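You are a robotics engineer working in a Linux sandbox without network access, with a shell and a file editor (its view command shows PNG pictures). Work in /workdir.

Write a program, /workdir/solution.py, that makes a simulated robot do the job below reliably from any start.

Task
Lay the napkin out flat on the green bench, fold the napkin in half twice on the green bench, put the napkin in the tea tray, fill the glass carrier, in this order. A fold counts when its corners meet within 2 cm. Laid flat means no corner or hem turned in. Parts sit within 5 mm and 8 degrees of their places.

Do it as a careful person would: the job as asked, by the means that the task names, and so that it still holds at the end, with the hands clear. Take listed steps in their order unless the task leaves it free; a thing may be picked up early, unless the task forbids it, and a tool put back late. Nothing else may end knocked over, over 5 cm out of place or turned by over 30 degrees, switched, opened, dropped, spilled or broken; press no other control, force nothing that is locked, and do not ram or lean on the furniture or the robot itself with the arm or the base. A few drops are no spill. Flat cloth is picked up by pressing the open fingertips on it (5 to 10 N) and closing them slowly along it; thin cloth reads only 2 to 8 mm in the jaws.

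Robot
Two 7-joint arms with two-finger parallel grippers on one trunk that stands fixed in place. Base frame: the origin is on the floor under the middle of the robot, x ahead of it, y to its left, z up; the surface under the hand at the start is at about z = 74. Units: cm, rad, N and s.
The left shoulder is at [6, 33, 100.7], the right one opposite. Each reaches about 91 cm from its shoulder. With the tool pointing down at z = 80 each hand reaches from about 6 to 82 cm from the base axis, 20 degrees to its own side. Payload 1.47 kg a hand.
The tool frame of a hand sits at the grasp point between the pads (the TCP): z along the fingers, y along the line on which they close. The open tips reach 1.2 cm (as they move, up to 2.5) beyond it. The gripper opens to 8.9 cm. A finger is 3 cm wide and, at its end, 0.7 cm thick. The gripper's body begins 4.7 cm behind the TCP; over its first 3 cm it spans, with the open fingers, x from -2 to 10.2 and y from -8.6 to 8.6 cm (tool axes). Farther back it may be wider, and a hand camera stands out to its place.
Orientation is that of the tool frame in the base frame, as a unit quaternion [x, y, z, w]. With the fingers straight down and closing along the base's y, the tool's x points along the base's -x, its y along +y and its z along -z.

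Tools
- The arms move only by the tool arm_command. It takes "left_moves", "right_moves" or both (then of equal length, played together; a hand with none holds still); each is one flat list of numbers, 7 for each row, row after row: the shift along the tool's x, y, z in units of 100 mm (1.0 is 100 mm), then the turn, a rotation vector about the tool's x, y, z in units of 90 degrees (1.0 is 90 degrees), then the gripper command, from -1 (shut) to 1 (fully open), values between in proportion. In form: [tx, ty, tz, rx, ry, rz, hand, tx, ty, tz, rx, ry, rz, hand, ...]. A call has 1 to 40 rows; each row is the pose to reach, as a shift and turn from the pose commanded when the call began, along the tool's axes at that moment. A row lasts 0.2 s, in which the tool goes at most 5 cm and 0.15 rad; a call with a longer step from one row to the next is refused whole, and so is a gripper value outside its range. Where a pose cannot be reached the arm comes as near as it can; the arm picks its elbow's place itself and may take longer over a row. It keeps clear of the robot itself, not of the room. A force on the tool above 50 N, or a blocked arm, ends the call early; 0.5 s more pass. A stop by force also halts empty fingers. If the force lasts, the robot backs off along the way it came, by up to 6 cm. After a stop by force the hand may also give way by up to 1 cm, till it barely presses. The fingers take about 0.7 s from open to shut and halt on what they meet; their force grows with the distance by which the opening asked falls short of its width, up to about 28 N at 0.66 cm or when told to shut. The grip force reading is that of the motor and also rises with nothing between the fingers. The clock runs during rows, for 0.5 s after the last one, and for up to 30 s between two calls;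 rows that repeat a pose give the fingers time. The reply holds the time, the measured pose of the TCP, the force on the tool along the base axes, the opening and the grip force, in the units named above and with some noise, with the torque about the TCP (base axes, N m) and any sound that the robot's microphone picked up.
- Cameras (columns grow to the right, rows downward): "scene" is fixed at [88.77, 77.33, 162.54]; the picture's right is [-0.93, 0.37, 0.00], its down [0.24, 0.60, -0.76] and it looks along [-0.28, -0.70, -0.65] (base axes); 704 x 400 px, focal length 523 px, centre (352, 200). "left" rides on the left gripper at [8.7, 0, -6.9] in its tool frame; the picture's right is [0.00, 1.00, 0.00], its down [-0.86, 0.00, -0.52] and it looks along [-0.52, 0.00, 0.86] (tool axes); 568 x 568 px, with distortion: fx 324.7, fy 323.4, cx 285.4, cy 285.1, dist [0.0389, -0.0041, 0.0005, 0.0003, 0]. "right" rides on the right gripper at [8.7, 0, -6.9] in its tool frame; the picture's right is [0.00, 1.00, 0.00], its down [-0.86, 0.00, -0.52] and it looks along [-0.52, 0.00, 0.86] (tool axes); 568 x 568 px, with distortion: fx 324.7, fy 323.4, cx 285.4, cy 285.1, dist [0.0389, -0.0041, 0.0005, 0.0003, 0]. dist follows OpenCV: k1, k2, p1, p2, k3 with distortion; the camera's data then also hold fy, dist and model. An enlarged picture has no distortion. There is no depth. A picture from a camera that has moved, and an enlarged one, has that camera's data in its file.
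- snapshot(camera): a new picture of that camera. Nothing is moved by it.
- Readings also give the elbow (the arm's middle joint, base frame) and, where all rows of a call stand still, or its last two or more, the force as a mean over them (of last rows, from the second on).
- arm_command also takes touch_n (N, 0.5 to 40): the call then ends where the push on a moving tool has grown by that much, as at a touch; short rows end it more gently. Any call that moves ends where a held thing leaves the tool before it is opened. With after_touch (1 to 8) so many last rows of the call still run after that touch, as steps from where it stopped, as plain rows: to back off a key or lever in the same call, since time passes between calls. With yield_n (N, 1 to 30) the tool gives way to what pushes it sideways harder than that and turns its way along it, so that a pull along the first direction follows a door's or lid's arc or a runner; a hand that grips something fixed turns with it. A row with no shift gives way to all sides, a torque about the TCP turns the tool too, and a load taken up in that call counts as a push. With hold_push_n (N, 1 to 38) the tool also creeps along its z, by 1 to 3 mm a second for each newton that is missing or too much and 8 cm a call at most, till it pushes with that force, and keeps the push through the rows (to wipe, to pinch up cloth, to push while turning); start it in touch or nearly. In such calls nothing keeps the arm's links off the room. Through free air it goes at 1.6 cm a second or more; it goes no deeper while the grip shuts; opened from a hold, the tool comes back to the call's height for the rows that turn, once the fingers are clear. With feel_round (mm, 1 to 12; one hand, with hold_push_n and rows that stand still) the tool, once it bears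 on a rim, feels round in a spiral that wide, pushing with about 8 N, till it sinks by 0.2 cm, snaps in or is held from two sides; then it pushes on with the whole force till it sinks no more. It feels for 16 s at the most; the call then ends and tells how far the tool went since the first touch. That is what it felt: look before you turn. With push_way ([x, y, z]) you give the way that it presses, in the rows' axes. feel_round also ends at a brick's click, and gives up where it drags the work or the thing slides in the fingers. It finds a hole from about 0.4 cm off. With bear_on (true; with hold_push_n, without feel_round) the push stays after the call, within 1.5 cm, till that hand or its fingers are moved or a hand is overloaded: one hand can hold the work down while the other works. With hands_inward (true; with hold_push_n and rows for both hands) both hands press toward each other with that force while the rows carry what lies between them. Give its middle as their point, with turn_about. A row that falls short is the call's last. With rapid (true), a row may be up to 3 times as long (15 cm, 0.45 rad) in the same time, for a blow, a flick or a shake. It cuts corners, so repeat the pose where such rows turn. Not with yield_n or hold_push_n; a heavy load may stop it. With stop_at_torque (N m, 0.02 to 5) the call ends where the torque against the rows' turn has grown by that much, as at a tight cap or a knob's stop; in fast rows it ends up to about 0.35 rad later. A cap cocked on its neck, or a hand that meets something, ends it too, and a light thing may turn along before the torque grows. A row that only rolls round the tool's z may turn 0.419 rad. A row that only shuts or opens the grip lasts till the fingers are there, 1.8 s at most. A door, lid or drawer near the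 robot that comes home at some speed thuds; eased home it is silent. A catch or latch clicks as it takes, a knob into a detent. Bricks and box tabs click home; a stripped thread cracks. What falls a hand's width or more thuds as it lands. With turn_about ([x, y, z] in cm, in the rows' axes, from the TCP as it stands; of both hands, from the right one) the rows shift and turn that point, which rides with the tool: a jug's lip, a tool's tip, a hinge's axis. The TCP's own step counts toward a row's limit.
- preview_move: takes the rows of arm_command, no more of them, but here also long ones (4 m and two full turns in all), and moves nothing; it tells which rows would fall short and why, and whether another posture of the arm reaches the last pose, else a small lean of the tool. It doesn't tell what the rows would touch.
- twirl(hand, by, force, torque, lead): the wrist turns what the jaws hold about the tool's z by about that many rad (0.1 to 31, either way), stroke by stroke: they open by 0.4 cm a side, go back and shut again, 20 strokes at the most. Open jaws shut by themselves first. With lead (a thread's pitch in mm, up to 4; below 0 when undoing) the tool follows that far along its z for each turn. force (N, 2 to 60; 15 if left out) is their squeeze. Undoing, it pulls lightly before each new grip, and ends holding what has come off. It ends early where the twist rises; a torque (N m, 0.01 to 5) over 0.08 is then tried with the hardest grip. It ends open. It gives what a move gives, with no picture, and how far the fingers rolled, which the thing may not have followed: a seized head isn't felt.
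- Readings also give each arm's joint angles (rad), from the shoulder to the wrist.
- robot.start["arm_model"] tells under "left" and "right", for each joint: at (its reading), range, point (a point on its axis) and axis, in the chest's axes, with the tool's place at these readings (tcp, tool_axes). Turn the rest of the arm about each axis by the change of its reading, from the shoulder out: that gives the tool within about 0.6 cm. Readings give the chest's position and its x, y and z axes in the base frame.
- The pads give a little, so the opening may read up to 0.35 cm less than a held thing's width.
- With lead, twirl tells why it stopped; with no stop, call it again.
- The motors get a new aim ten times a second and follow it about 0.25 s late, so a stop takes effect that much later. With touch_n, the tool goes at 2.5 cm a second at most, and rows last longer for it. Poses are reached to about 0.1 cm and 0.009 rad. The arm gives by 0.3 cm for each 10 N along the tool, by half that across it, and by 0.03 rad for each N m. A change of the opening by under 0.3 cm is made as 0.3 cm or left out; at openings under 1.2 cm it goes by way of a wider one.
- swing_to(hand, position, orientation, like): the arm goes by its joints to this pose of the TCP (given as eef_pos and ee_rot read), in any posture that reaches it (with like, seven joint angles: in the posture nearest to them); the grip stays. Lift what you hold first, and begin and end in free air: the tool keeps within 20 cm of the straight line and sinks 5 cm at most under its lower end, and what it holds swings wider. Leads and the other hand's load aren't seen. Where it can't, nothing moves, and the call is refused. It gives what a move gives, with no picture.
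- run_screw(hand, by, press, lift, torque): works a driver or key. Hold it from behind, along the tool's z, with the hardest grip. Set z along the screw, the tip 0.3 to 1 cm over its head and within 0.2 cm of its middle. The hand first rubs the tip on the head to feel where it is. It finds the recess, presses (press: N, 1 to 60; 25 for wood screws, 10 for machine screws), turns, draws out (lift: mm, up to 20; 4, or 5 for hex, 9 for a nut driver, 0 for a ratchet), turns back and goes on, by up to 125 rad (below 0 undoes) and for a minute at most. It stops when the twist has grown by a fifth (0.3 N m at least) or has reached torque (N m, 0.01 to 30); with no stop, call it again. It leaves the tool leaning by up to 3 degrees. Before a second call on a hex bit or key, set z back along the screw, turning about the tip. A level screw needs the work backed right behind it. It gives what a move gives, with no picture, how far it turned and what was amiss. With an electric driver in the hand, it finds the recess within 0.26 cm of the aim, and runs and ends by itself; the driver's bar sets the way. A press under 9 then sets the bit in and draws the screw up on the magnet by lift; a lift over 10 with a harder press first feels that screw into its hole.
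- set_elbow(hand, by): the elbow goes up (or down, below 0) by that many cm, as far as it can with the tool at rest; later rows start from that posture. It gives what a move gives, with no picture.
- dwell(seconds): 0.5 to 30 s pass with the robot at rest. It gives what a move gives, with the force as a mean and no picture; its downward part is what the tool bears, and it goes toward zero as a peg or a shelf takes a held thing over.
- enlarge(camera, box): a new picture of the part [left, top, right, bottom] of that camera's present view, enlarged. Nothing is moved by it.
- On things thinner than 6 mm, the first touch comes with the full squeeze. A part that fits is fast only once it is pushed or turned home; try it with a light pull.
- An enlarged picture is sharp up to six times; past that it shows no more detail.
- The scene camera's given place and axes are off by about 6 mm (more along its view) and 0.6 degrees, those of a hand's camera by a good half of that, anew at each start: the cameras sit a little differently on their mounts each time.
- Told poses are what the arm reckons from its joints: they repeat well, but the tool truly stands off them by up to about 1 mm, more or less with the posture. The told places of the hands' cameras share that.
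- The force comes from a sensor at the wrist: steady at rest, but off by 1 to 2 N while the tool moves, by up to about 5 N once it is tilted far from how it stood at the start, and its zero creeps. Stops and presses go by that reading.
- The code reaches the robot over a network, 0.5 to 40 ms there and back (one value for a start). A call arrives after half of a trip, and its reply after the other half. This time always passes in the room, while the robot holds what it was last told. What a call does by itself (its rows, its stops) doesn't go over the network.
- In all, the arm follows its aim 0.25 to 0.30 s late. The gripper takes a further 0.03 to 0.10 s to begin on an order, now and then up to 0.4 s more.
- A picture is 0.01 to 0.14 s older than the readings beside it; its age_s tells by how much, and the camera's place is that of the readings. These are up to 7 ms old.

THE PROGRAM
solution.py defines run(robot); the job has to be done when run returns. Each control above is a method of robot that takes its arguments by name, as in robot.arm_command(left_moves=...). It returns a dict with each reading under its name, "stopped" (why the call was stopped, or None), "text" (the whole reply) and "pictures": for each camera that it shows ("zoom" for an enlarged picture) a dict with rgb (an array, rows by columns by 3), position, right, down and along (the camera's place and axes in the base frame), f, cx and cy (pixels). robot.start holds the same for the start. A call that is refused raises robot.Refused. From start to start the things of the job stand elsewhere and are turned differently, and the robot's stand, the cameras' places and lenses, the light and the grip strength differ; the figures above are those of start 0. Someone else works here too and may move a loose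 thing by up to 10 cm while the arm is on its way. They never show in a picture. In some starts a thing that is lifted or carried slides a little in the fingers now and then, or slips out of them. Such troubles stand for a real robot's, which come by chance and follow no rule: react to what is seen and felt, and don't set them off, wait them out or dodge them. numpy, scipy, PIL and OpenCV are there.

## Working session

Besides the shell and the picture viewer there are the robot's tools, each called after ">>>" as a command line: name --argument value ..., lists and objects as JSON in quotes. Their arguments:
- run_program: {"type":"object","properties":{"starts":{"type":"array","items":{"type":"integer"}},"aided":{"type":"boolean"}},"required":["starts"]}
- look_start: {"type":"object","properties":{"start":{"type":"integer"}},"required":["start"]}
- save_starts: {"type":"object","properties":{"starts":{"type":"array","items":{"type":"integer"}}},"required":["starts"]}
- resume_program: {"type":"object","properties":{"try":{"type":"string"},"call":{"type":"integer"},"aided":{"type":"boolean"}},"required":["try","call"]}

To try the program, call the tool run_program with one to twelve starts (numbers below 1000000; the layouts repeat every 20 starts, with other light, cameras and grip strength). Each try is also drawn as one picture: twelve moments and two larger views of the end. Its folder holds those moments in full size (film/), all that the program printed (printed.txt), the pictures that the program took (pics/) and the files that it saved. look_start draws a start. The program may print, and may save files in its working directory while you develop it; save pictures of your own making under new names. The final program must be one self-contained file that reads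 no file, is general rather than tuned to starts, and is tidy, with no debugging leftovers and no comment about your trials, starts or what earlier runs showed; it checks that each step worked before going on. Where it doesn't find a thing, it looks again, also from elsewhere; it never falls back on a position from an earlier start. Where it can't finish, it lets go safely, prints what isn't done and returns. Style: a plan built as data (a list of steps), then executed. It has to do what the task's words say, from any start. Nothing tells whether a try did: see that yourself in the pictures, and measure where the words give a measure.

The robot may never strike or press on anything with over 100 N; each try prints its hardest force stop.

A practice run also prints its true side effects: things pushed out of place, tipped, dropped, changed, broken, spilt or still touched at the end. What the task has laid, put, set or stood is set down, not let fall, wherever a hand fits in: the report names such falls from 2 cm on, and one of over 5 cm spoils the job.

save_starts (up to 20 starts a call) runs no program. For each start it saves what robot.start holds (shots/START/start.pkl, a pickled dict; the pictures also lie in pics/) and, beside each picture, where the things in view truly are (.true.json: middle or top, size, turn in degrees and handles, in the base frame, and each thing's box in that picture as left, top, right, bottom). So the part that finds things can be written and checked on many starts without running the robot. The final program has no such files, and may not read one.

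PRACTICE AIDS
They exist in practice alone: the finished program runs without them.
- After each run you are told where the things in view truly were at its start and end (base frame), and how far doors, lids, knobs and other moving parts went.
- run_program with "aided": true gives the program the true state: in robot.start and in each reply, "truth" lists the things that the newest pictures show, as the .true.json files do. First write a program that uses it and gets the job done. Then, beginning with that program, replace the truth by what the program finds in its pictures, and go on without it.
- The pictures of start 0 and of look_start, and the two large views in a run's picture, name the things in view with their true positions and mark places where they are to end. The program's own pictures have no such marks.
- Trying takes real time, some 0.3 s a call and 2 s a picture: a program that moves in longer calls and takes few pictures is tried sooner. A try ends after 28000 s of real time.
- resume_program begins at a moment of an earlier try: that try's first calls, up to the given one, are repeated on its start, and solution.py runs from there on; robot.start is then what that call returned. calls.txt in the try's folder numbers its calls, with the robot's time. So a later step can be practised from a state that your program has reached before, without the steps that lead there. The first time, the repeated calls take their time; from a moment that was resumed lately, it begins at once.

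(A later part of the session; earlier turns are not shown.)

```bash
cd /workdir && cat parts/p1_geometry.py parts/p2_view.py parts/p3_cloth.py
```

```text
"""Lay a napkin flat, fold it twice, put it in the tea tray and fill the glass carrier.

Lengths are in cm and angles in degrees, all in the robot's base frame.
"""
import itertools
import math
from dataclasses import dataclass, replace
from functools import cached_property

import cv2
import numpy as np
from scipy import ndimage, optimize
from scipy.interpolate import RBFInterpolator
from scipy.spatial import cKDTree
from scipy.spatial.transform import Rotation

# ---------------------------------------------------------------- sizes
BENCH = 74.0                        # height of the bench top
NAPKIN = 33.5                       # side of the napkin
CHECK, STRIPE = 3.35, 0.92          # period of its checks, width of a stripe
TRAY_HALF, TRAY_BASE, TRAY_ROUND = 12.4, 12.0, 1.8      # half widths, corner radius
TRAY_RIM, TRAY_FLOOR = BENCH + 2.2, BENCH + 0.4
GLASS_RADIUS, GLASS_RIM = 2.7, BENCH + 8.0
RING_RADIUS, RING_OFFSET, RING_HEIGHT = 2.76, 5.2, BENCH + 4.55
WIRE, FLOOR_RADIUS, HANDLE_TOP = 0.16, 3.0, BENCH + 13.3

SHOULDER = {"left": np.array([6.0, 33.0, 100.7]), "right": np.array([6.0, -33.0, 100.7])}
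HANDS = tuple(SHOULDER)
SIDE = {"left": 1, "right": -1}
CLEAR = BENCH + 20.0                # a hand travels over everything at this height
OPEN = 8.9                          # widest opening of the jaws
CAMERA = np.array([8.7, 0.0, -6.9])  # place of a hand's camera in its tool frame


class Failure(Exception):
    """A step could not be done."""


class Moved(Failure):
    """Something is no longer where it was last seen."""


# ---------------------------------------------------------------- geometry
def unit(angle):
    """Unit vector(s) in the plane of the bench."""
    return np.stack([np.cos(np.radians(angle)), np.sin(np.radians(angle))], -1)


def heading(vector):
    return np.degrees(np.arctan2(vector[..., 1], vector[..., 0]))


def norm(vector):
    return np.linalg.norm(vector, axis=-1)


def wrap(angle, period=360.0):
    return (angle + period / 2) % period - period / 2


def turned(vector, angle):
    return norm(vector) * unit(heading(vector) + angle)


def between(start, goal, share):
    return start + share * (goal - start)


def at_height(xy, z):
    xy = np.asarray(xy, float)
    return np.concatenate([xy, np.broadcast_to(z, xy.shape[:-1])[..., None]], -1)


def crossing(point_a, way_a, point_b, way_b):
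    """Where two lines in the plane meet."""
    return point_a + way_a * np.linalg.solve(np.array([way_a, -way_b]).T, point_b - point_a)[0]


def square(centre, turn, half):
    """Corners of a square: near left, near right, far right, far left at turn 0."""
    return centre + half * math.sqrt(2) * unit(turn + np.array([135.0, 225.0, 315.0, 45.0]))


def square_distance(xy, centre, turn, half):
    """Signed distance of points from a square's outline, below 0 inside."""
    local = np.abs((xy - centre) @ unit(turn + np.array([0.0, 90.0])).T) - half
    return norm(np.maximum(local, 0)) + np.minimum(local.max(-1), 0)


# ---------------------------------------------------------------- pictures
class View:
    """A picture and its camera; mount is the camera's error (shift in cm, turn in degrees)."""

    def __init__(self, picture, mount=np.zeros(6)):
        self.picture = picture
        told = np.array([picture["right"], picture["down"], picture["along"]], float)
        self.place = np.array(picture["position"], float) + mount[:3] @ told
        self.axes = Rotation.from_rotvec(mount[3:], degrees=True).as_matrix() @ told

    def pixels(self, points):
        """Where points of the room show in the picture (column, row)."""
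        picture = self.picture
        local = (points - self.place) @ self.axes.T
        depth = np.maximum(local[..., 2], 0.1)
        x, y = local[..., 0] / depth, local[..., 1] / depth
        if picture.get("dist") is not None:
            k1, k2, p1, p2, k3 = picture["dist"]
            r2 = np.minimum(x * x + y * y, 3.0)
            gain = 1 + r2 * (k1 + r2 * (k2 + r2 * k3))
            x, y = (x * gain + 2 * p1 * x * y + p2 * (r2 + 2 * x * x),
                    y * gain + p1 * (r2 + 2 * y * y) + 2 * p2 * x * y)
        return np.stack([x * picture["f"] + picture["cx"],
                         y * picture.get("fy", picture["f"]) + picture["cy"]], -1)


class Map:
    """A view redrawn as seen from straight above, true to scale at one height."""

    def __init__(self, view, centre, half, z=BENCH, cell=0.1):
        self.view, self.z, self.cell = view, z, cell
        self.origin = np.asarray(centre, float) - half
        steps = np.arange(0, 2 * half, cell)
        self.grid = self.origin + np.stack(np.meshgrid(steps, steps), -1)
        pixels = view.pixels(at_height(self.grid, z)).astype(np.float32)
        rgb = view.picture["rgb"].astype(np.float32)
        self.seen = ((pixels > 1) & (pixels < np.array(rgb.shape[1::-1]) - 2)).all(-1)
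        rgb = cv2.remap(cv2.GaussianBlur(rgb, (0, 0), 0.6), pixels[..., 0], pixels[..., 1],
                        cv2.INTER_LINEAR, borderMode=cv2.BORDER_REPLICATE)
        self.rgb = rgb  # DBG
        logs = np.log(rgb + 4)
        red, blue = logs[..., 0] - logs[..., 1], logs[..., 2] - logs[..., 1]
        green = self.seen & (0.65 * red + 0.35 * blue < -0.04) & (blue < 0.12) & (rgb[..., 1] > 50)
        if green.mean() < 0.01:
            green = np.ones_like(green)
        # Colours are taken relative to the bench, which cancels the light and the colour cast.
        self.red, self.blue = red - np.median(red[green]), blue - np.median(blue[green])
        self.pale = 0.65 * self.red + 0.35 * self.blue      # the same in sun and in shade
        self.light = logs[..., 1] - np.median(logs[..., 1][green])

    def sample(self, image, xy):
        index = np.moveaxis((np.asarray(xy) - self.origin) / self.cell, -1, 0)[::-1]
        return ndimage.map_coordinates(image, index, np.float32, order=1, mode="nearest")

    def lifted(self, xy, z):
        """Where points at height z show in this map, and by what factor they are enlarged."""
        eye = self.view.place
        scale = (eye[2] - self.z) / (eye[2] - z)
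        return eye[:2] + (xy - eye[:2]) * scale, scale

    def blur(self, image, size):
        return cv2.GaussianBlur(image.astype(np.float32), (0, 0), size / self.cell)

    def distance(self, mask):
        """Distance of every cell from the mask."""
        return cv2.distanceTransform((~mask).astype(np.uint8), cv2.DIST_L2, 5) * self.cell

    def outline(self, mask):
        """The outer edge of a mask, anticlockwise, with a point every millimetre."""
        contours, _ = cv2.findContours(mask.astype(np.uint8), cv2.RETR_EXTERNAL,
                                       cv2.CHAIN_APPROX_NONE)
        contour = max(contours, key=cv2.contourArea)
        if cv2.contourArea(contour, oriented=True) < 0:
            contour = contour[::-1]
        points = ndimage.gaussian_filter1d(contour[:, 0] * self.cell, 1.2, axis=0, mode="wrap")
        points = np.vstack([points, points[:1]]) + self.origin
        length = np.r_[0, np.cumsum(norm(np.diff(points, axis=0)))]
        even = np.arange(0, length[-1], 0.1)
        return np.stack([np.interp(even, length, column) for column in points.T], -1)


def largest_patch(mask, weight):
    """The connected part of the mask that holds the most weight, with its holes filled."""
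    labels, count = ndimage.label(mask)
    if count == 0:
        return mask
    sums = ndimage.sum(weight, labels, np.arange(1, count + 1))
    return ndimage.binary_fill_holes(labels == 1 + np.argmax(sums))


# ---------------------------------------------------------------- the napkin in a picture
@dataclass(eq=False)
class Tip:
    """A place on the napkin's outline where a hand could pinch it."""
    xy: np.ndarray
    hems: tuple             # headings of the outline from there, the anticlockwise one first
    cramped: tuple = (0, 0)  # for each hem, how far the outline strays from it where a pinch would be
    match: float = 0.0      # how well the checks there fit a corner of the napkin
    stripes: tuple = (0, 0)  # for each hem of that corner, 1 if it carries a stripe
    missing: float = None   # at a spread napkin's corner, how far the cloth stays short of it

    @property
    def is_corner(self):
        return self.match > 0.78

    @property
    def doubt(self):
        """0 for a clean corner of the napkin, more for one that is rumpled or turned in."""
        return min(4.0, 15 * max(0.0, 0.93 - self.match)) + 2 * max(0.0, (self.missing or 0.0) - 0.5)

    @property
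    def opening(self):
        return (self.hems[1] - self.hems[0]) % 360

    @property
    def outward(self):
        return self.hems[0] + self.opening / 2 + 180


@dataclass
class Weave:
    """Tells where the points of a spread layer of the napkin lie."""
    fit: RBFInterpolator
    middle: np.ndarray
    rows: tuple             # how many stripes there are each way
    crossings: int          # how many of their crossings were found

    def at(self, points):
        """The places of points, given in cm along the stripes from the middle, ahead and to the left."""
        return self.fit(self.middle + np.reshape(points, (-1, 2))).reshape(np.shape(points))


class Cloth:
    """The napkin as one map shows it: its mask, outline and tips."""

    def __init__(self, chart, front=0.0):
        self.chart = chart
        warm = (chart.blur(chart.pale, 0.08) > 0.065) & (chart.blur(chart.red - chart.blue, 0.08) > 0.04)
        red = chart.blur(chart.red, 0.15)
        dots = (red > 0.34) & (red - chart.blur(red, 1.0) > 0.08) & (chart.light > -1.2) & chart.seen
        mask = warm & (chart.light > -1.1) & chart.seen & (chart.grid[..., 0] > front)
        mask = ndimage.binary_opening(mask & (chart.distance(dots) < 4.0), iterations=2)
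        self.mask = largest_patch(mask, dots)
        self.area = self.mask.sum() * chart.cell ** 2
        self.found = self.area > 25 and dots[self.mask].mean() > 0.02
        if self.found:
            self.centre = chart.grid[self.mask].mean(0)
            self.outline = chart.outline(self.mask)
            fingers = (chart.light < -0.9) & (chart.blur(chart.blue - chart.red, 0.2) < 0.25)
            hidden = np.pad(~chart.seen[1:-1, 1:-1], 1, constant_values=True)
            hidden |= ndimage.binary_opening(fingers & ~self.mask, iterations=round(0.6 / chart.cell))
            self.whole = chart.distance(hidden)[self.mask].min() > 0.4

    def tips(self):
        """The pointed places of the outline."""
        line = self.outline
        ahead, behind = np.roll(line, -16, 0) - line, np.roll(line, 16, 0) - line
        angle = (heading(behind) - heading(ahead)) % 360
        sharpest = angle == ndimage.minimum_filter1d(angle, 21, mode="wrap")
        return [self.tip(index) for index in np.flatnonzero(sharpest & (angle < 140))]

    def edges(self):
        """Places all along the outline."""
        return [self.plain_tip(index) for index in range(0, len(self.outline), 30)]

    def corners(self):
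        """Where the hems of a spread-out napkin meet or would meet, anticlockwise from near left."""
        line, tips, corners = self.outline, self.tips(), []
        box = cv2.boxPoints(cv2.minAreaRect(line.astype(np.float32)))
        for way in sorted(heading(box - box.mean(0)), key=lambda way: (way - 90) % 360):
            index = (line @ unit(way)).argmax()
            arms = [line[(index + side * np.arange(45, 125)) % len(line)] for side in (1, -1)]
            ways = np.array([arm[40:].mean(0) - arm[:40].mean(0) for arm in arms])
            point = crossing(arms[0].mean(0), ways[0], arms[1].mean(0), ways[1])
            tip = min(tips, key=lambda tip: norm(tip.xy - point) - 2 * tip.match, default=None)
            missing = max(0.0, (point - line[index]) @ unit(way))
            if tip is None or (not tip.is_corner and missing > 1.0) or norm(tip.xy - point) > 3:
                tip = self.plain_tip(norm(line - point).argmin())
            if tip.match < 0.85 and missing < 1.6:
                tip = replace(tip, xy=point, cramped=(0, 0))
            hems = tip.hems if tip.match > 0.9 else tuple(heading(ways))
            corners.append(replace(tip, hems=hems, missing=missing))
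        return corners

    @cached_property
    def weave(self):
        """The checks of the top layer, followed outward from the middle; None if they are not regular."""
        red = self.chart.blur(self.chart.red, 0.3)
        peaks = self.mask & (red == ndimage.maximum_filter(red, round(2.2 / self.chart.cell))) & (red > 0.3)
        dots = cKDTree(self.chart.grid[peaks])
        if dots.n < 16:
            return None
        steps = CHECK * np.mgrid[-6:7, -6:7].reshape(2, -1).T
        places = dots.data[dots.query(self.centre)[1]] + steps @ unit(self.frame(0)[1] + np.array([0, 90]))
        for ring in (1, 2, 3, 4, 5, 6, 6, 6):
            gap, index = dots.query(places)
            near = (gap < 1.1) & (np.abs(steps).max(1) < (ring + 0.5) * CHECK)
            if near.sum() < 7:
                return None
            fit = RBFInterpolator(steps[near], dots.data[index[near]], smoothing=5)
            places = fit(steps)
        low, high = steps[near].min(0), steps[near].max(0)
        middles = square((low + high) / 2, 0, (CHECK - STRIPE) / 2)     # one of two opposite hems is striped
        return Weave(fit, middles[norm(fit(middles) - self.centre).argmin()],
                     tuple(np.rint((high - low) / CHECK + 1)), near.sum())

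    def frame(self, way):
        """The middle, the turn (near to way) and the two sizes of the napkin, taken as a rectangle."""
        turn = way + wrap(cv2.minAreaRect(self.outline.astype(np.float32))[2] - way, 90)
        axes = unit(turn + np.array([0, 90]))
        low, high = np.percentile(self.outline @ axes.T, (9, 91), axis=0)
        return (low + high) / 2 @ axes, turn, high - low

    def stray(self):
        """How far corners and hems lie from where the weave of a spread-out napkin puts them."""
        weave = self.weave if self.area > 0.95 * NAPKIN ** 2 else None
        if weave is None or weave.rows != (10, 10) or weave.crossings < 95:
            return np.inf
        corners = square(0, 0, NAPKIN / 2)
        stray = cKDTree(self.outline).query(weave.at(np.linspace(corners, np.roll(corners, 1, 0), 30)))[0]
        trace("   weave", weave.crossings, "area", self.area / NAPKIN ** 2, "corners", stray[0], "hems", stray[3:-3].max(0))  # DBG
        return stray.max()

    def plain_tip(self, index):
        """The tip at an outline point, with the ways that the outline takes from there."""
        line = self.outline
        arms = [line[(index + way * np.arange(4, 64)) % len(line)] - line[index] for way in (1, -1)]
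        hems = [heading(arm[20:40].mean(0) - arm[:15].mean(0)) for arm in arms]
        return Tip(line[index], tuple(hems), tuple(np.abs(arm @ unit(hem + 90)).mean()
                                                    for arm, hem in zip(arms, hems)))

    def tip(self, index):
        """Fit the checks beside an outline point to each kind of corner that the napkin has."""
        line = self.outline
        arms = [line[(index + way * np.arange(4, 24)) % len(line)] for way in (1, -1)]
        ways = np.array([arm[10:].mean(0) - arm[:10].mean(0) for arm in arms])
        ways /= norm(ways)[:, None]
        tip = self.plain_tip(index)
        if not 45 < (heading(ways[1]) - heading(ways[0])) % 360 < 130:
            return tip
        point = crossing(arms[0].mean(0), ways[0], arms[1].mean(0), ways[1])
        if norm(point - tip.xy) < 0.6:
            tip.xy = point
        steps = np.arange(0.2, 3.9, 0.2)
        u, v = (axis.ravel() for axis in np.meshgrid(steps, steps))
        u, v = u[u + v < 6.0], v[u + v < 6.0]
        sides = [np.array([scale * unit(heading(way) + turn) for scale in (0.78, 0.9, 1.0, 1.08)
                           for turn in (-8, 0, 8)]) for way in ways]
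        points = (tip.xy + u[:, None] * sides[0][:, None, None]
                  + v[:, None] * sides[1][None, :, None]).reshape(-1, len(u), 2)
        tone = np.interp(self.chart.sample(self.chart.red, points), (0.15, 0.31, 0.6), (0, 1, 2))
        tone -= tone.mean(1, keepdims=True)
        for first, second in itertools.product((0, 1), repeat=2):
            pattern = stripe_share(u, first) + stripe_share(v, second)
            pattern -= pattern.mean()
            match = (tone @ pattern / (norm(tone) * norm(pattern) + 1e-9)).max()
            if match > tip.match:
                tip.match, tip.stripes = match, (second, first)
        return tip


def stripe_share(distance, hem_is_striped):
    """1 on a stripe and 0 between stripes, at a distance from a hem."""
    middle = STRIPE / 2 if hem_is_striped else CHECK - STRIPE / 2
    return np.clip((STRIPE / 2 - np.abs(wrap(distance - middle, CHECK))) / 0.3 + 0.5, 0, 1)
```

```bash
cd /workdir && cat parts/p4_things.py parts/p5_arms.py
```

```text
# ---------------------------------------------------------------- tray, glasses and carrier in a picture
def edge_points(chart, mask, beside):
    """Points on the edge of a mask, only where it borders on the mask `beside`."""
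    edge = mask & ~ndimage.binary_erosion(mask) | ~mask & ndimage.binary_dilation(mask)
    return chart.grid[edge & (chart.distance(beside) < 0.35) & (chart.distance(~chart.seen) > 0.5)]


def bare_bench(chart):
    return ((chart.blur(chart.pale, 0.1) < 0.05) & (chart.blur(chart.blue, 0.1) < 0.12)
            & (chart.light > -0.9) & chart.seen)


def fit_outline(distance, points, guesses):
    """The pose (x, y, turn) that puts most points on an outline, and which points these are."""
    guess = min(guesses, key=lambda pose: np.minimum(np.abs(distance(pose, points[::5])), 1).sum())
    for slack in (0.4, 0.08):
        guess = optimize.least_squares(distance, guess, args=(points,), loss="cauchy",
                                       f_scale=slack, x_scale=(1, 1, 8), max_nfev=30).x
    return np.array([*guess[:2], wrap(guess[2], 90)]), np.abs(distance(guess, points)) < 0.2


def find_tray(view, near, half=40.0):
    """The tray's pose (x, y, turn), or None."""
    def blue_patch(chart):
        mask = (chart.blur(chart.blue - chart.red, 0.1) > 0.36) & chart.seen
        mask = ndimage.binary_opening(mask, iterations=2)
        return largest_patch(mask, mask)

    def distance(pose, points):
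        foot, scale = chart.lifted(pose[:2], BENCH)
        rim = square_distance(points, pose[:2], pose[2], TRAY_HALF - TRAY_ROUND)
        base = square_distance(points, foot, pose[2], (TRAY_BASE - TRAY_ROUND) * scale)
        return np.minimum(rim, base) - TRAY_ROUND

    chart = Map(view, near, half, TRAY_RIM, cell=0.25)
    mask = blue_patch(chart)
    if mask.sum() * chart.cell ** 2 < 150:
        return None
    chart = Map(view, chart.grid[mask].mean(0), 24, TRAY_RIM)
    mask = blue_patch(chart)
    points = edge_points(chart, mask, bare_bench(chart))
    if len(points) < 900:
        return None
    centre, _, turn = cv2.minAreaRect(chart.grid[mask].astype(np.float32))
    pose, fitting = fit_outline(distance, points, [np.array([*centre, turn])])
    return pose if fitting.mean() > 0.6 else None


def find_glasses(view, near, half=25.0):
    """The places of the glasses that stand on the bench, the clearest first."""
    chart = Map(view, near, half, GLASS_RIM)
    pale = chart.blur(chart.pale, 0.1)
    solid = ((chart.blur(pale, 0.15) > 0.082) | (chart.blur(chart.blue, 0.15) > 0.15)
             | (chart.light < -0.9) | ~chart.seen)
    clear = chart.distance(solid) > 0.35
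    radius = norm(np.stack(np.mgrid[-34:35, -34:35], -1)) * chart.cell - GLASS_RADIUS
    inside, outside = ((np.abs(radius - side) < 0.2).astype(np.float32) for side in (-0.25, 0.25))
    response = cv2.filter2D(np.clip(pale, -0.03, 0.05), -1,
                            inside / inside.sum() - outside / outside.sum())
    peaks = (response == ndimage.maximum_filter(response, 21)) & (response > 0.005)
    shifts = np.stack(np.mgrid[-6:7, -6:7], -1).reshape(-1, 2)
    found = []
    for centre in chart.grid[peaks & (chart.blur(solid, 1.3) < 0.4)]:
        ways = unit(np.arange(0, 360, 5))
        ways = ways[chart.sample(clear, centre + (GLASS_RADIUS + 0.3) * ways) > 0.5]
        if len(ways) < 36:
            continue
        for step in (0.07, 0.015):      # the mouth is paler than the bench round it
            centres = centre + step * shifts
            inner, outer = (chart.sample(pale, centres[:, None] + (GLASS_RADIUS + side) * ways)
                            for side in (-0.15, 0.15))
            contrast = np.tanh((inner - outer) / 0.03).mean(1)
            centre = centres[contrast.argmax()]
        if contrast.max() > 0.38:
            found.append((contrast.max(), centre))
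        find_glasses.scores.append((contrast.max(), centre))  # DBG
    glasses = []
    for _, centre in sorted(found, key=lambda entry: -entry[0]):
        if all(norm(centre - other) > 1.8 * GLASS_RADIUS for other in glasses):
            glasses.append(centre)
    return glasses
find_glasses.scores = []  # DBG


def ring_places(carrier):
    return carrier[:2] + RING_OFFSET * unit(carrier[2] + np.array([45.0, 135.0, 225.0, 315.0]))


def find_carrier(view, near, half=25.0):
    """The carrier's pose (x, y, turn), or None."""
    def steel_in(chart, least):
        tint = chart.blur(chart.red - chart.blue, 0.15)
        return ((chart.blur(chart.pale, 0.05) > least) & (np.abs(tint) < 0.15)
                & (chart.light > -1.0) & chart.seen)

    def distance(pose, points):
        places = ring_places(pose)
        rings, scale = chart.lifted(places, RING_HEIGHT)
        to_rings = np.abs(norm(points[:, None] - rings) - RING_RADIUS * scale) - WIRE * scale
        to_floors = norm(points[:, None] - places) - FLOOR_RADIUS
        return np.minimum(to_rings, to_floors).min(1)

    chart = Map(view, near, half, cell=0.2)
    steel = steel_in(chart, 0.08) & (chart.blur(chart.red, 0.5) < 0.175)
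    lump = chart.blur(steel, 3.5) - chart.blur(~bare_bench(chart) & chart.seen, 9.0)
    if lump.max() < 0.2:
        return None
    centre = chart.grid[np.unravel_index(lump.argmax(), lump.shape)]
    chart = Map(view, centre, 15, BENCH + 0.2, cell=0.08)
    points = edge_points(chart, steel_in(chart, 0.06), bare_bench(chart))
    points = points[norm(points - centre) < 11.5]
    if len(points) < 400:
        return None
    guesses = [np.array([*(centre + shift), turn]) for turn in range(0, 90, 10)
               for shift in itertools.product(np.arange(-3, 3.1, 0.75), repeat=2)]
    pose, fitting = fit_outline(distance, points, guesses)
    mouths, scale = chart.lifted(ring_places(pose), GLASS_RIM)
    on_glass = norm(points[:, None] - mouths).min(1) < (GLASS_RADIUS + 0.4) * scale
    find_carrier.last = (chart, points, fitting.mean(), fitting[fitting | ~on_glass].mean())  # DBG
    return pose if fitting.mean() > 0.42 and fitting[fitting | ~on_glass].mean() > 0.7 else None


def landmarks(view, near):
    """Points of the tray, the carrier and the glasses that a view shows."""
    points = [at_height(glass, GLASS_RIM) for glass in find_glasses(view, near, 35)]
    carrier, tray = find_carrier(view, near, 35), find_tray(view, near)
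    if carrier is not None:
        points += list(at_height(ring_places(carrier), (BENCH + RING_HEIGHT) / 2))
    if tray is not None:
        points += list(at_height(square(tray[:2], tray[2], TRAY_HALF), TRAY_RIM))
    return np.reshape(points, (-1, 3))


def calibrate(sightings):
    """The errors of both hand cameras that make sightings (hand, view, landmarks) agree."""
    points = np.vstack([marks for _, _, marks in sightings])
    same = ((norm(points[:, None] - points) < 2.8) & (points[:, None, 2] == points[:, 2])).astype(float)
    same /= same.sum(1, keepdims=True)

    def disagreement(errors):
        mounts = dict(zip(HANDS, errors.reshape(2, 6)))
        places = []
        for hand, view, marks in sightings:
            true = View(view.picture, mounts[hand])
            rays = (marks - view.place) @ view.axes.T @ true.axes
            places.append(true.place + rays * (marks[:, 2:] - true.place[2]) / rays[:, 2:])
        places = np.vstack(places)[:, :2]
        return np.r_[(places - same @ places).ravel() / 0.06, errors / 0.4]

    errors = optimize.least_squares(disagreement, np.zeros(12), loss="soft_l1", f_scale=1.5).x
    calibrate.rms = 0.06 * np.sqrt(np.mean(disagreement(errors)[:-12] ** 2))  # DBG
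    return dict(zip(HANDS, errors.reshape(2, 6)))


# ---------------------------------------------------------------- poses of a hand
@dataclass(frozen=True)
class Pose:
    """A hand's pose. The jaws close across yaw; lean is the way the fingers point off the vertical."""
    x: float
    y: float
    z: float
    yaw: float = 90.0
    lean_x: float = 0.0
    lean_y: float = 0.0
    grip: float = OPEN

    @property
    def xy(self):
        return np.array([self.x, self.y])

    @property
    def place(self):
        return np.array([self.x, self.y, self.z])

    @property
    def lean(self):
        return np.array([self.lean_x, self.lean_y])

    @cached_property
    def axes(self):
        tilt = cv2.Rodrigues(np.radians([self.lean_y, -self.lean_x, 0.0]))[0]
        cos, sin = unit(self.yaw)
        return tilt @ np.array([[-cos, -sin, 0], [-sin, cos, 0], [0, 0, -1]])

    @property
    def tip(self):
        """The point between the fingertips."""
        return self.place + tip_length(self.grip) * self.axes[:, 2]

    @property
    def numbers(self):
        return np.array([self.x, self.y, self.z, self.yaw, self.lean_x, self.lean_y, self.grip])

    def but(self, xy=None, lean=None, **changes):
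        if xy is not None:
            changes.update(x=xy[0], y=xy[1])
        if lean is not None:
            changes.update(lean_x=lean[0], lean_y=lean[1])
        return replace(self, **changes)

    def raised(self, height):
        return self.but(z=self.z + height)

    def over(self, height, surface=BENCH):
        """The same pose with the lowest point of the fingertips that high over a surface."""
        down = np.abs(self.axes[2])
        return self.but(z=surface + height + down @ [1.0, self.grip / 2 + 0.5, tip_length(self.grip)])

    def tip_at(self, xy):
        """The same pose with the point between the fingertips over xy."""
        return self.but(xy=xy - tip_length(self.grip) * self.axes[:2, 2])


def tip_length(grip):
    """How far the fingertips reach beyond the TCP."""
    return np.interp(grip, (0, 2, 4.5, 6, 7.5, OPEN), (2.55, 2.55, 2.4, 2.15, 1.75, 1.2))


def wrist_of(hand, pose):
    along = pose.axes[:, 2]
    flange = pose.place - 24.7 * along
    across = SHOULDER[hand] - flange
    across = across - (across @ along) * along
    return flange + 7.6 * across / norm(across)


def bearing(hand, xy):
    return heading(xy - SHOULDER[hand][:2])


def elbow_of(hand, wrist):
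    """The place of the elbow when it stands straight up between shoulder and wrist."""
    span = norm(wrist - SHOULDER[hand])
    way = (wrist - SHOULDER[hand]) / span
    up = np.array([0, 0, 1.0]) - way[2] * way
    along = np.clip((span ** 2 + 29.8 ** 2 - 35.1 ** 2) / (2 * span), -29.8, 29.8)
    return SHOULDER[hand] + along * way + math.sqrt(29.8 ** 2 - along ** 2) * up / norm(up)


def within_reach(hand, pose):
    """Whether the arm takes this pose: wrist bent, last joint inside its range, camera off the bench."""
    wrist = wrist_of(hand, pose)
    forearm = wrist - elbow_of(hand, wrist)
    return (14 < norm(wrist - SHOULDER[hand]) < 62.7 and forearm @ pose.axes[:, 2] < 0.9 * norm(forearm)
            and norm((wrist - SHOULDER[hand])[:2]) > 10 and norm(pose.xy - SHOULDER[hand][:2]) > 24
            and 22 < pose.yaw - bearing(hand, pose.xy) < 338
            and pose.z + pose.axes[2] @ (10.9, 0, -6.3) > BENCH + 1.8)


def leant_to_reach(hand, pose):
    """The pose with as much outward lean added as the arm needs to reach it."""
    for extra in range(0, 60, 2):
        leant = pose.but(lean=pose.lean + extra * unit(bearing(hand, pose.xy)))
        if norm(wrist_of(hand, leant) - SHOULDER[hand]) < 61.5 or norm(leant.lean) > 52:
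            break
    return leant


def tips_pose(hand, xy, height, yaw, grip=0.0, lean=(0, 0)):
    """The pose that has the fingertips this high over xy, leaning outward if the reach asks for it."""
    for extra in range(0, 60, 2):
        pose = Pose(0, 0, 0, yaw, *(lean + extra * unit(bearing(hand, xy))), grip).over(height).tip_at(xy)
        if norm(wrist_of(hand, pose) - SHOULDER[hand]) < 61.5 or norm(pose.lean) > 52:
            break
    return pose


def hand_points(pose):
    """Points that fill the shape of the fingers, the gripper and its camera."""
    half, tip = pose.grip / 2, tip_length(pose.grip)
    flare = 5.0 + 0.8 * half
    boxes = [((-2.3, 2.3), (-flare, flare), (-8, -4.4)), ((-3.7, 3.7), (-5.2, 5.2), (-15, -8)),
             ((-5.6, -3.7), (-2.5, 2.5), (-12, -7.7)), ((7.4, 10.9), (-1.5, 1.5), (-10, -6.3)),
             ((3.7, 9), (0, 0), (-12, -12))]
    for side in (-1, 1):
        boxes += [((-1.5, 1.5), (side * half, side * (half + 0.7)), (tip - 0.8, tip)),
                  ((-1.5, 1.5), (side * half, side * (half + 1.4)), (-1.5, tip - 0.8)),
                  ((-1.8, 1.8), (side * half, side * (half + 3.0)), (-4.4, -2.5))]
    points = [np.stack(np.meshgrid(*[np.linspace(a, b, 1 + math.ceil(abs(b - a) / 1.6)) for a, b in box]), -1)
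              for box in boxes]
    return pose.place + np.vstack([box.reshape(-1, 3) for box in points]) @ pose.axes.T


def arm_points(hand, pose):
    """Points along the middle of the wrist and the forearm, with the elbow up."""
    wrist = wrist_of(hand, pose)
    stem = pose.place - np.arange(16, 29, 3)[:, None] * pose.axes[:, 2]
    return np.vstack([stem, np.linspace(wrist, elbow_of(hand, wrist), 12)])


def gap_between(poses):
    """The least distance between the two arms."""
    parts = [[(hand_points(poses[hand]), 0.3), (arm_points(hand, poses[hand]), 5.0)] for hand in HANDS]
    return min(cKDTree(a).query(b)[0].min() - ra - rb for (a, ra), (b, rb) in itertools.product(*parts))


def leant_apart(poses):
    """Poses with the wrists leant to their own sides, as far as is needed to keep the arms apart."""
    for extra in range(0, 36, 4):
        leant = {hand: leant_to_reach(hand, pose.but(lean_y=pose.lean_y - extra * SIDE[hand]))
                 for hand, pose in poses.items()}
        if len(poses) < 2 or gap_between(leant) > 6:
            break
    return leant


def clearance(pose, posts):
    """The least distance of a hand from upright cylinders, given as rows (x, y, radius, top)."""
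    points = hand_points(pose)[:, None]
    beside, above = norm(points[..., :2] - posts[:, :2]) - posts[:, 2], points[..., 2] - posts[:, 3]
    outside = np.hypot(np.maximum(beside, 0), np.maximum(above, 0))
    return (outside + np.minimum(np.maximum(beside, above), 0)).min(initial=99.0)


# ---------------------------------------------------------------- moving the arms
class Arms:
    """Moves both arms through poses and keeps their newest readings."""

    def __init__(self, robot):
        self.robot, self.reading = robot, robot.start
        self.grip = {hand: self.width(hand) if robot.start[hand + "_gripper_force"] < 8 else 0.0
                     for hand in HANDS}
        self.mounts = {hand: np.zeros(6) for hand in HANDS}
        self.aside = {"left": 36.0, "right": -45.0}     # y at which an idle hand waits

    def width(self, hand):
        return self.reading[hand + "_gripper_width"]

    def holds(self, hand):
        """Whether a hand is shut on something."""
        return self.grip[hand] == 0 and self.width(hand) > 0.07

    def force(self, hand):
        return np.array(self.reading[hand + "_wrist_force"])

    def pose(self, hand):
        place = np.array(self.reading[hand + "_eef_pos"], float)
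        axes = Rotation.from_quat(self.reading[hand + "_ee_rot"]).as_matrix()
        lean = axes[:2, 2] / np.sinc(np.arccos(np.clip(-axes[2, 2], -1, 1)) / np.pi) * 180 / np.pi
        yaw = -heading((Pose(0, 0, 0, 0, *lean).axes.T @ axes)[:2, 0])
        roll = np.degrees(self.reading[hand + "_joint angles"][6]) * SIDE[hand]
        rough = bearing(hand, place[:2]) + 180 + roll
        return Pose(*place, rough + wrap(yaw - rough), *lean, self.grip[hand])

    def look(self, hand):
        return View(self.robot.snapshot(camera=hand)["pictures"][hand], self.mounts[hand])

    def move(self, *stops, step=4.5, fast=False, **options):
        """Go through stops, each a dict of poses by hand, with "step" for its own cm per row.

        Returns why the move was stopped, or None.
        """
        now = {hand: self.pose(hand).numbers for hand in HANDS if any(hand in stop for stop in stops)}
        rows = []
        for stop in stops:
            goal = {hand: stop[hand].numbers if hand in stop else now[hand] for hand in now}
            count = stop.get("rows", 1)
            for hand in now:
                change = goal[hand] - now[hand]
                count = max(count, math.ceil(norm(change[:3]) / stop.get("step", 9.0 if fast else step)),
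                            math.ceil(norm(change[3:6]) / (20 if fast else 7.5)))
            rows += [{hand: Pose(*(now[hand] + (goal[hand] - now[hand]) * (k + 1) / count)) for hand in now}
                     for k in range(count)]
            now = goal
        while rows:
            count = 1
            while count < min(len(rows), 40) and all(
                    np.abs(pose.numbers - rows[0][hand].numbers)[3:6].sum() < 150
                    for hand, pose in rows[count].items()):
                count += 1
            part, rows = rows[:count], rows[count:]
            moves = {hand + "_moves": [number for row in part for number in self.row(hand, row[hand])]
                     for hand in now}
            try:
                self.reading = self.robot.arm_command(**moves, **options, **({"rapid": True} if fast else {}))
            except self.robot.Refused as refusal:
                trace("refused", refusal)  # DBG
                return str(refusal)
            trace_move(self, part[-1])  # DBG
            self.grip.update({hand: pose.grip for hand, pose in part[-1].items()})
            if self.reading["stopped"]:
                return self.reading["stopped"]
            if "out of reach" in self.reading["text"]:
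                return "out of reach"
        return None

    def row(self, hand, goal):
        """A pose as a row of arm_command."""
        now = self.pose(hand)
        turn = Rotation.from_matrix(now.axes.T @ goal.axes).as_rotvec()
        numbers = [*((goal.place - now.place) @ now.axes / 10), *(turn / (np.pi / 2)),
                   np.clip(2 * goal.grip / OPEN - 1, -1, 1)]
        return [float(number) for number in numbers]

    def arrived(self, poses, slack=0.5):
        return all(norm(self.pose(hand).place - pose.place) < slack
                   and norm((self.pose(hand).numbers - pose.numbers)[3:6]) < 4 for hand, pose in poses.items())

    def untwist(self, hand):
        """Swing an arm whose joints have drifted back to the posture with the elbow straight up."""
        joints = self.reading[hand + "_joint angles"]
        if self.holds(hand) or abs(joints[2]) < 0.7 and abs(joints[4]) < 1.4 and joints[5] > 0:
            return
        pose, side = self.pose(hand), SIDE[hand]
        way = bearing(hand, pose.xy)
        pose = pose.but(z=max(pose.z, CLEAR + 4), yaw=np.clip(pose.yaw, way + 40, way + 320))
        pose = leant_to_reach(hand, pose)
        like = np.radians([-side * way, 0, 0, 120, 0, 70, side * (pose.yaw - way - 180)])
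        try:
            self.reading = self.robot.swing_to(hand=hand, position=pose.place.tolist(), like=like.tolist(),
                                               orientation=Rotation.from_matrix(pose.axes).as_quat().tolist())
            trace_move(self, {hand: pose})  # DBG
        except self.robot.Refused as refusal:
            trace("refused swing", refusal)  # DBG
            return

    def least_gap(self, *stops):
        """The least distance between the arms on the way through stops."""
        now, gaps = {hand: self.pose(hand) for hand in HANDS}, []
        for stop in stops:
            goal = {**now, **stop}
            gaps += [gap_between({hand: Pose(*between(now[hand].numbers, goal[hand].numbers, share))
                                  for hand in HANDS}) for share in np.linspace(0, 1, 7)[1:]]
            now = goal
        return min(gaps)

    def route(self, poses):
        """Stops that lead to poses and keep the arms apart, by a bow to the side if need be; or None."""
        now = {hand: self.pose(hand) for hand in HANDS}
        need = min(5.0, gap_between(now), max(1.5, gap_between({**now, **poses}))) - 0.5
        for bow in (0, 8, 16):
            wide = [{hand: leant_to_reach(hand, ends[hand].but(y=ends[hand].y + bow * SIDE[hand]))
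                     for hand in poses} for ends in (now, poses)]
            stops = wide * bool(bow) + [poses]
            if self.least_gap(*stops) > need:
                return stops
        trace("   no route", self.least_gap(poses), need)  # DBG
        return None

    def park(self, hand):
        """Take a hand to the side, out of the other hand's way."""
        pose = Pose(38, self.aside[hand], CLEAR + 8, np.clip(self.pose(hand).yaw, 60, 270), grip=self.grip[hand])
        if norm(self.pose(hand).place - pose.place) > 2:
            self.travel({hand: pose}, make_way=False)

    def travel(self, poses, make_way=True):
        """Take hands to poses, over everything on the bench. Returns whether they got there."""
        high = poses
        if any(pose.z < CLEAR for pose in poses.values()):
            high = leant_apart({hand: pose.but(z=max(pose.z, CLEAR)) for hand, pose in poses.items()})
        for _ in range(2):
            low = {hand: self.pose(hand) for hand in poses if self.pose(hand).z < CLEAR - 0.5}
            if low:
                self.move(leant_apart({hand: pose.but(z=CLEAR) for hand, pose in low.items()}), fast=True)
            for hand in HANDS:
                if make_way and hand not in poses and not self.holds(hand) and self.least_gap(high, poses) < 12:
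                    self.park(hand)
            for hand in poses:
                self.untwist(hand)
            stops = self.route(high)
            if stops is None:
                return False
            if high != poses:
                stops += [high, {**poses, "step": 5.0}]
            if self.move(*stops, fast=True) is None and self.arrived(poses):
                return True
        return False
```

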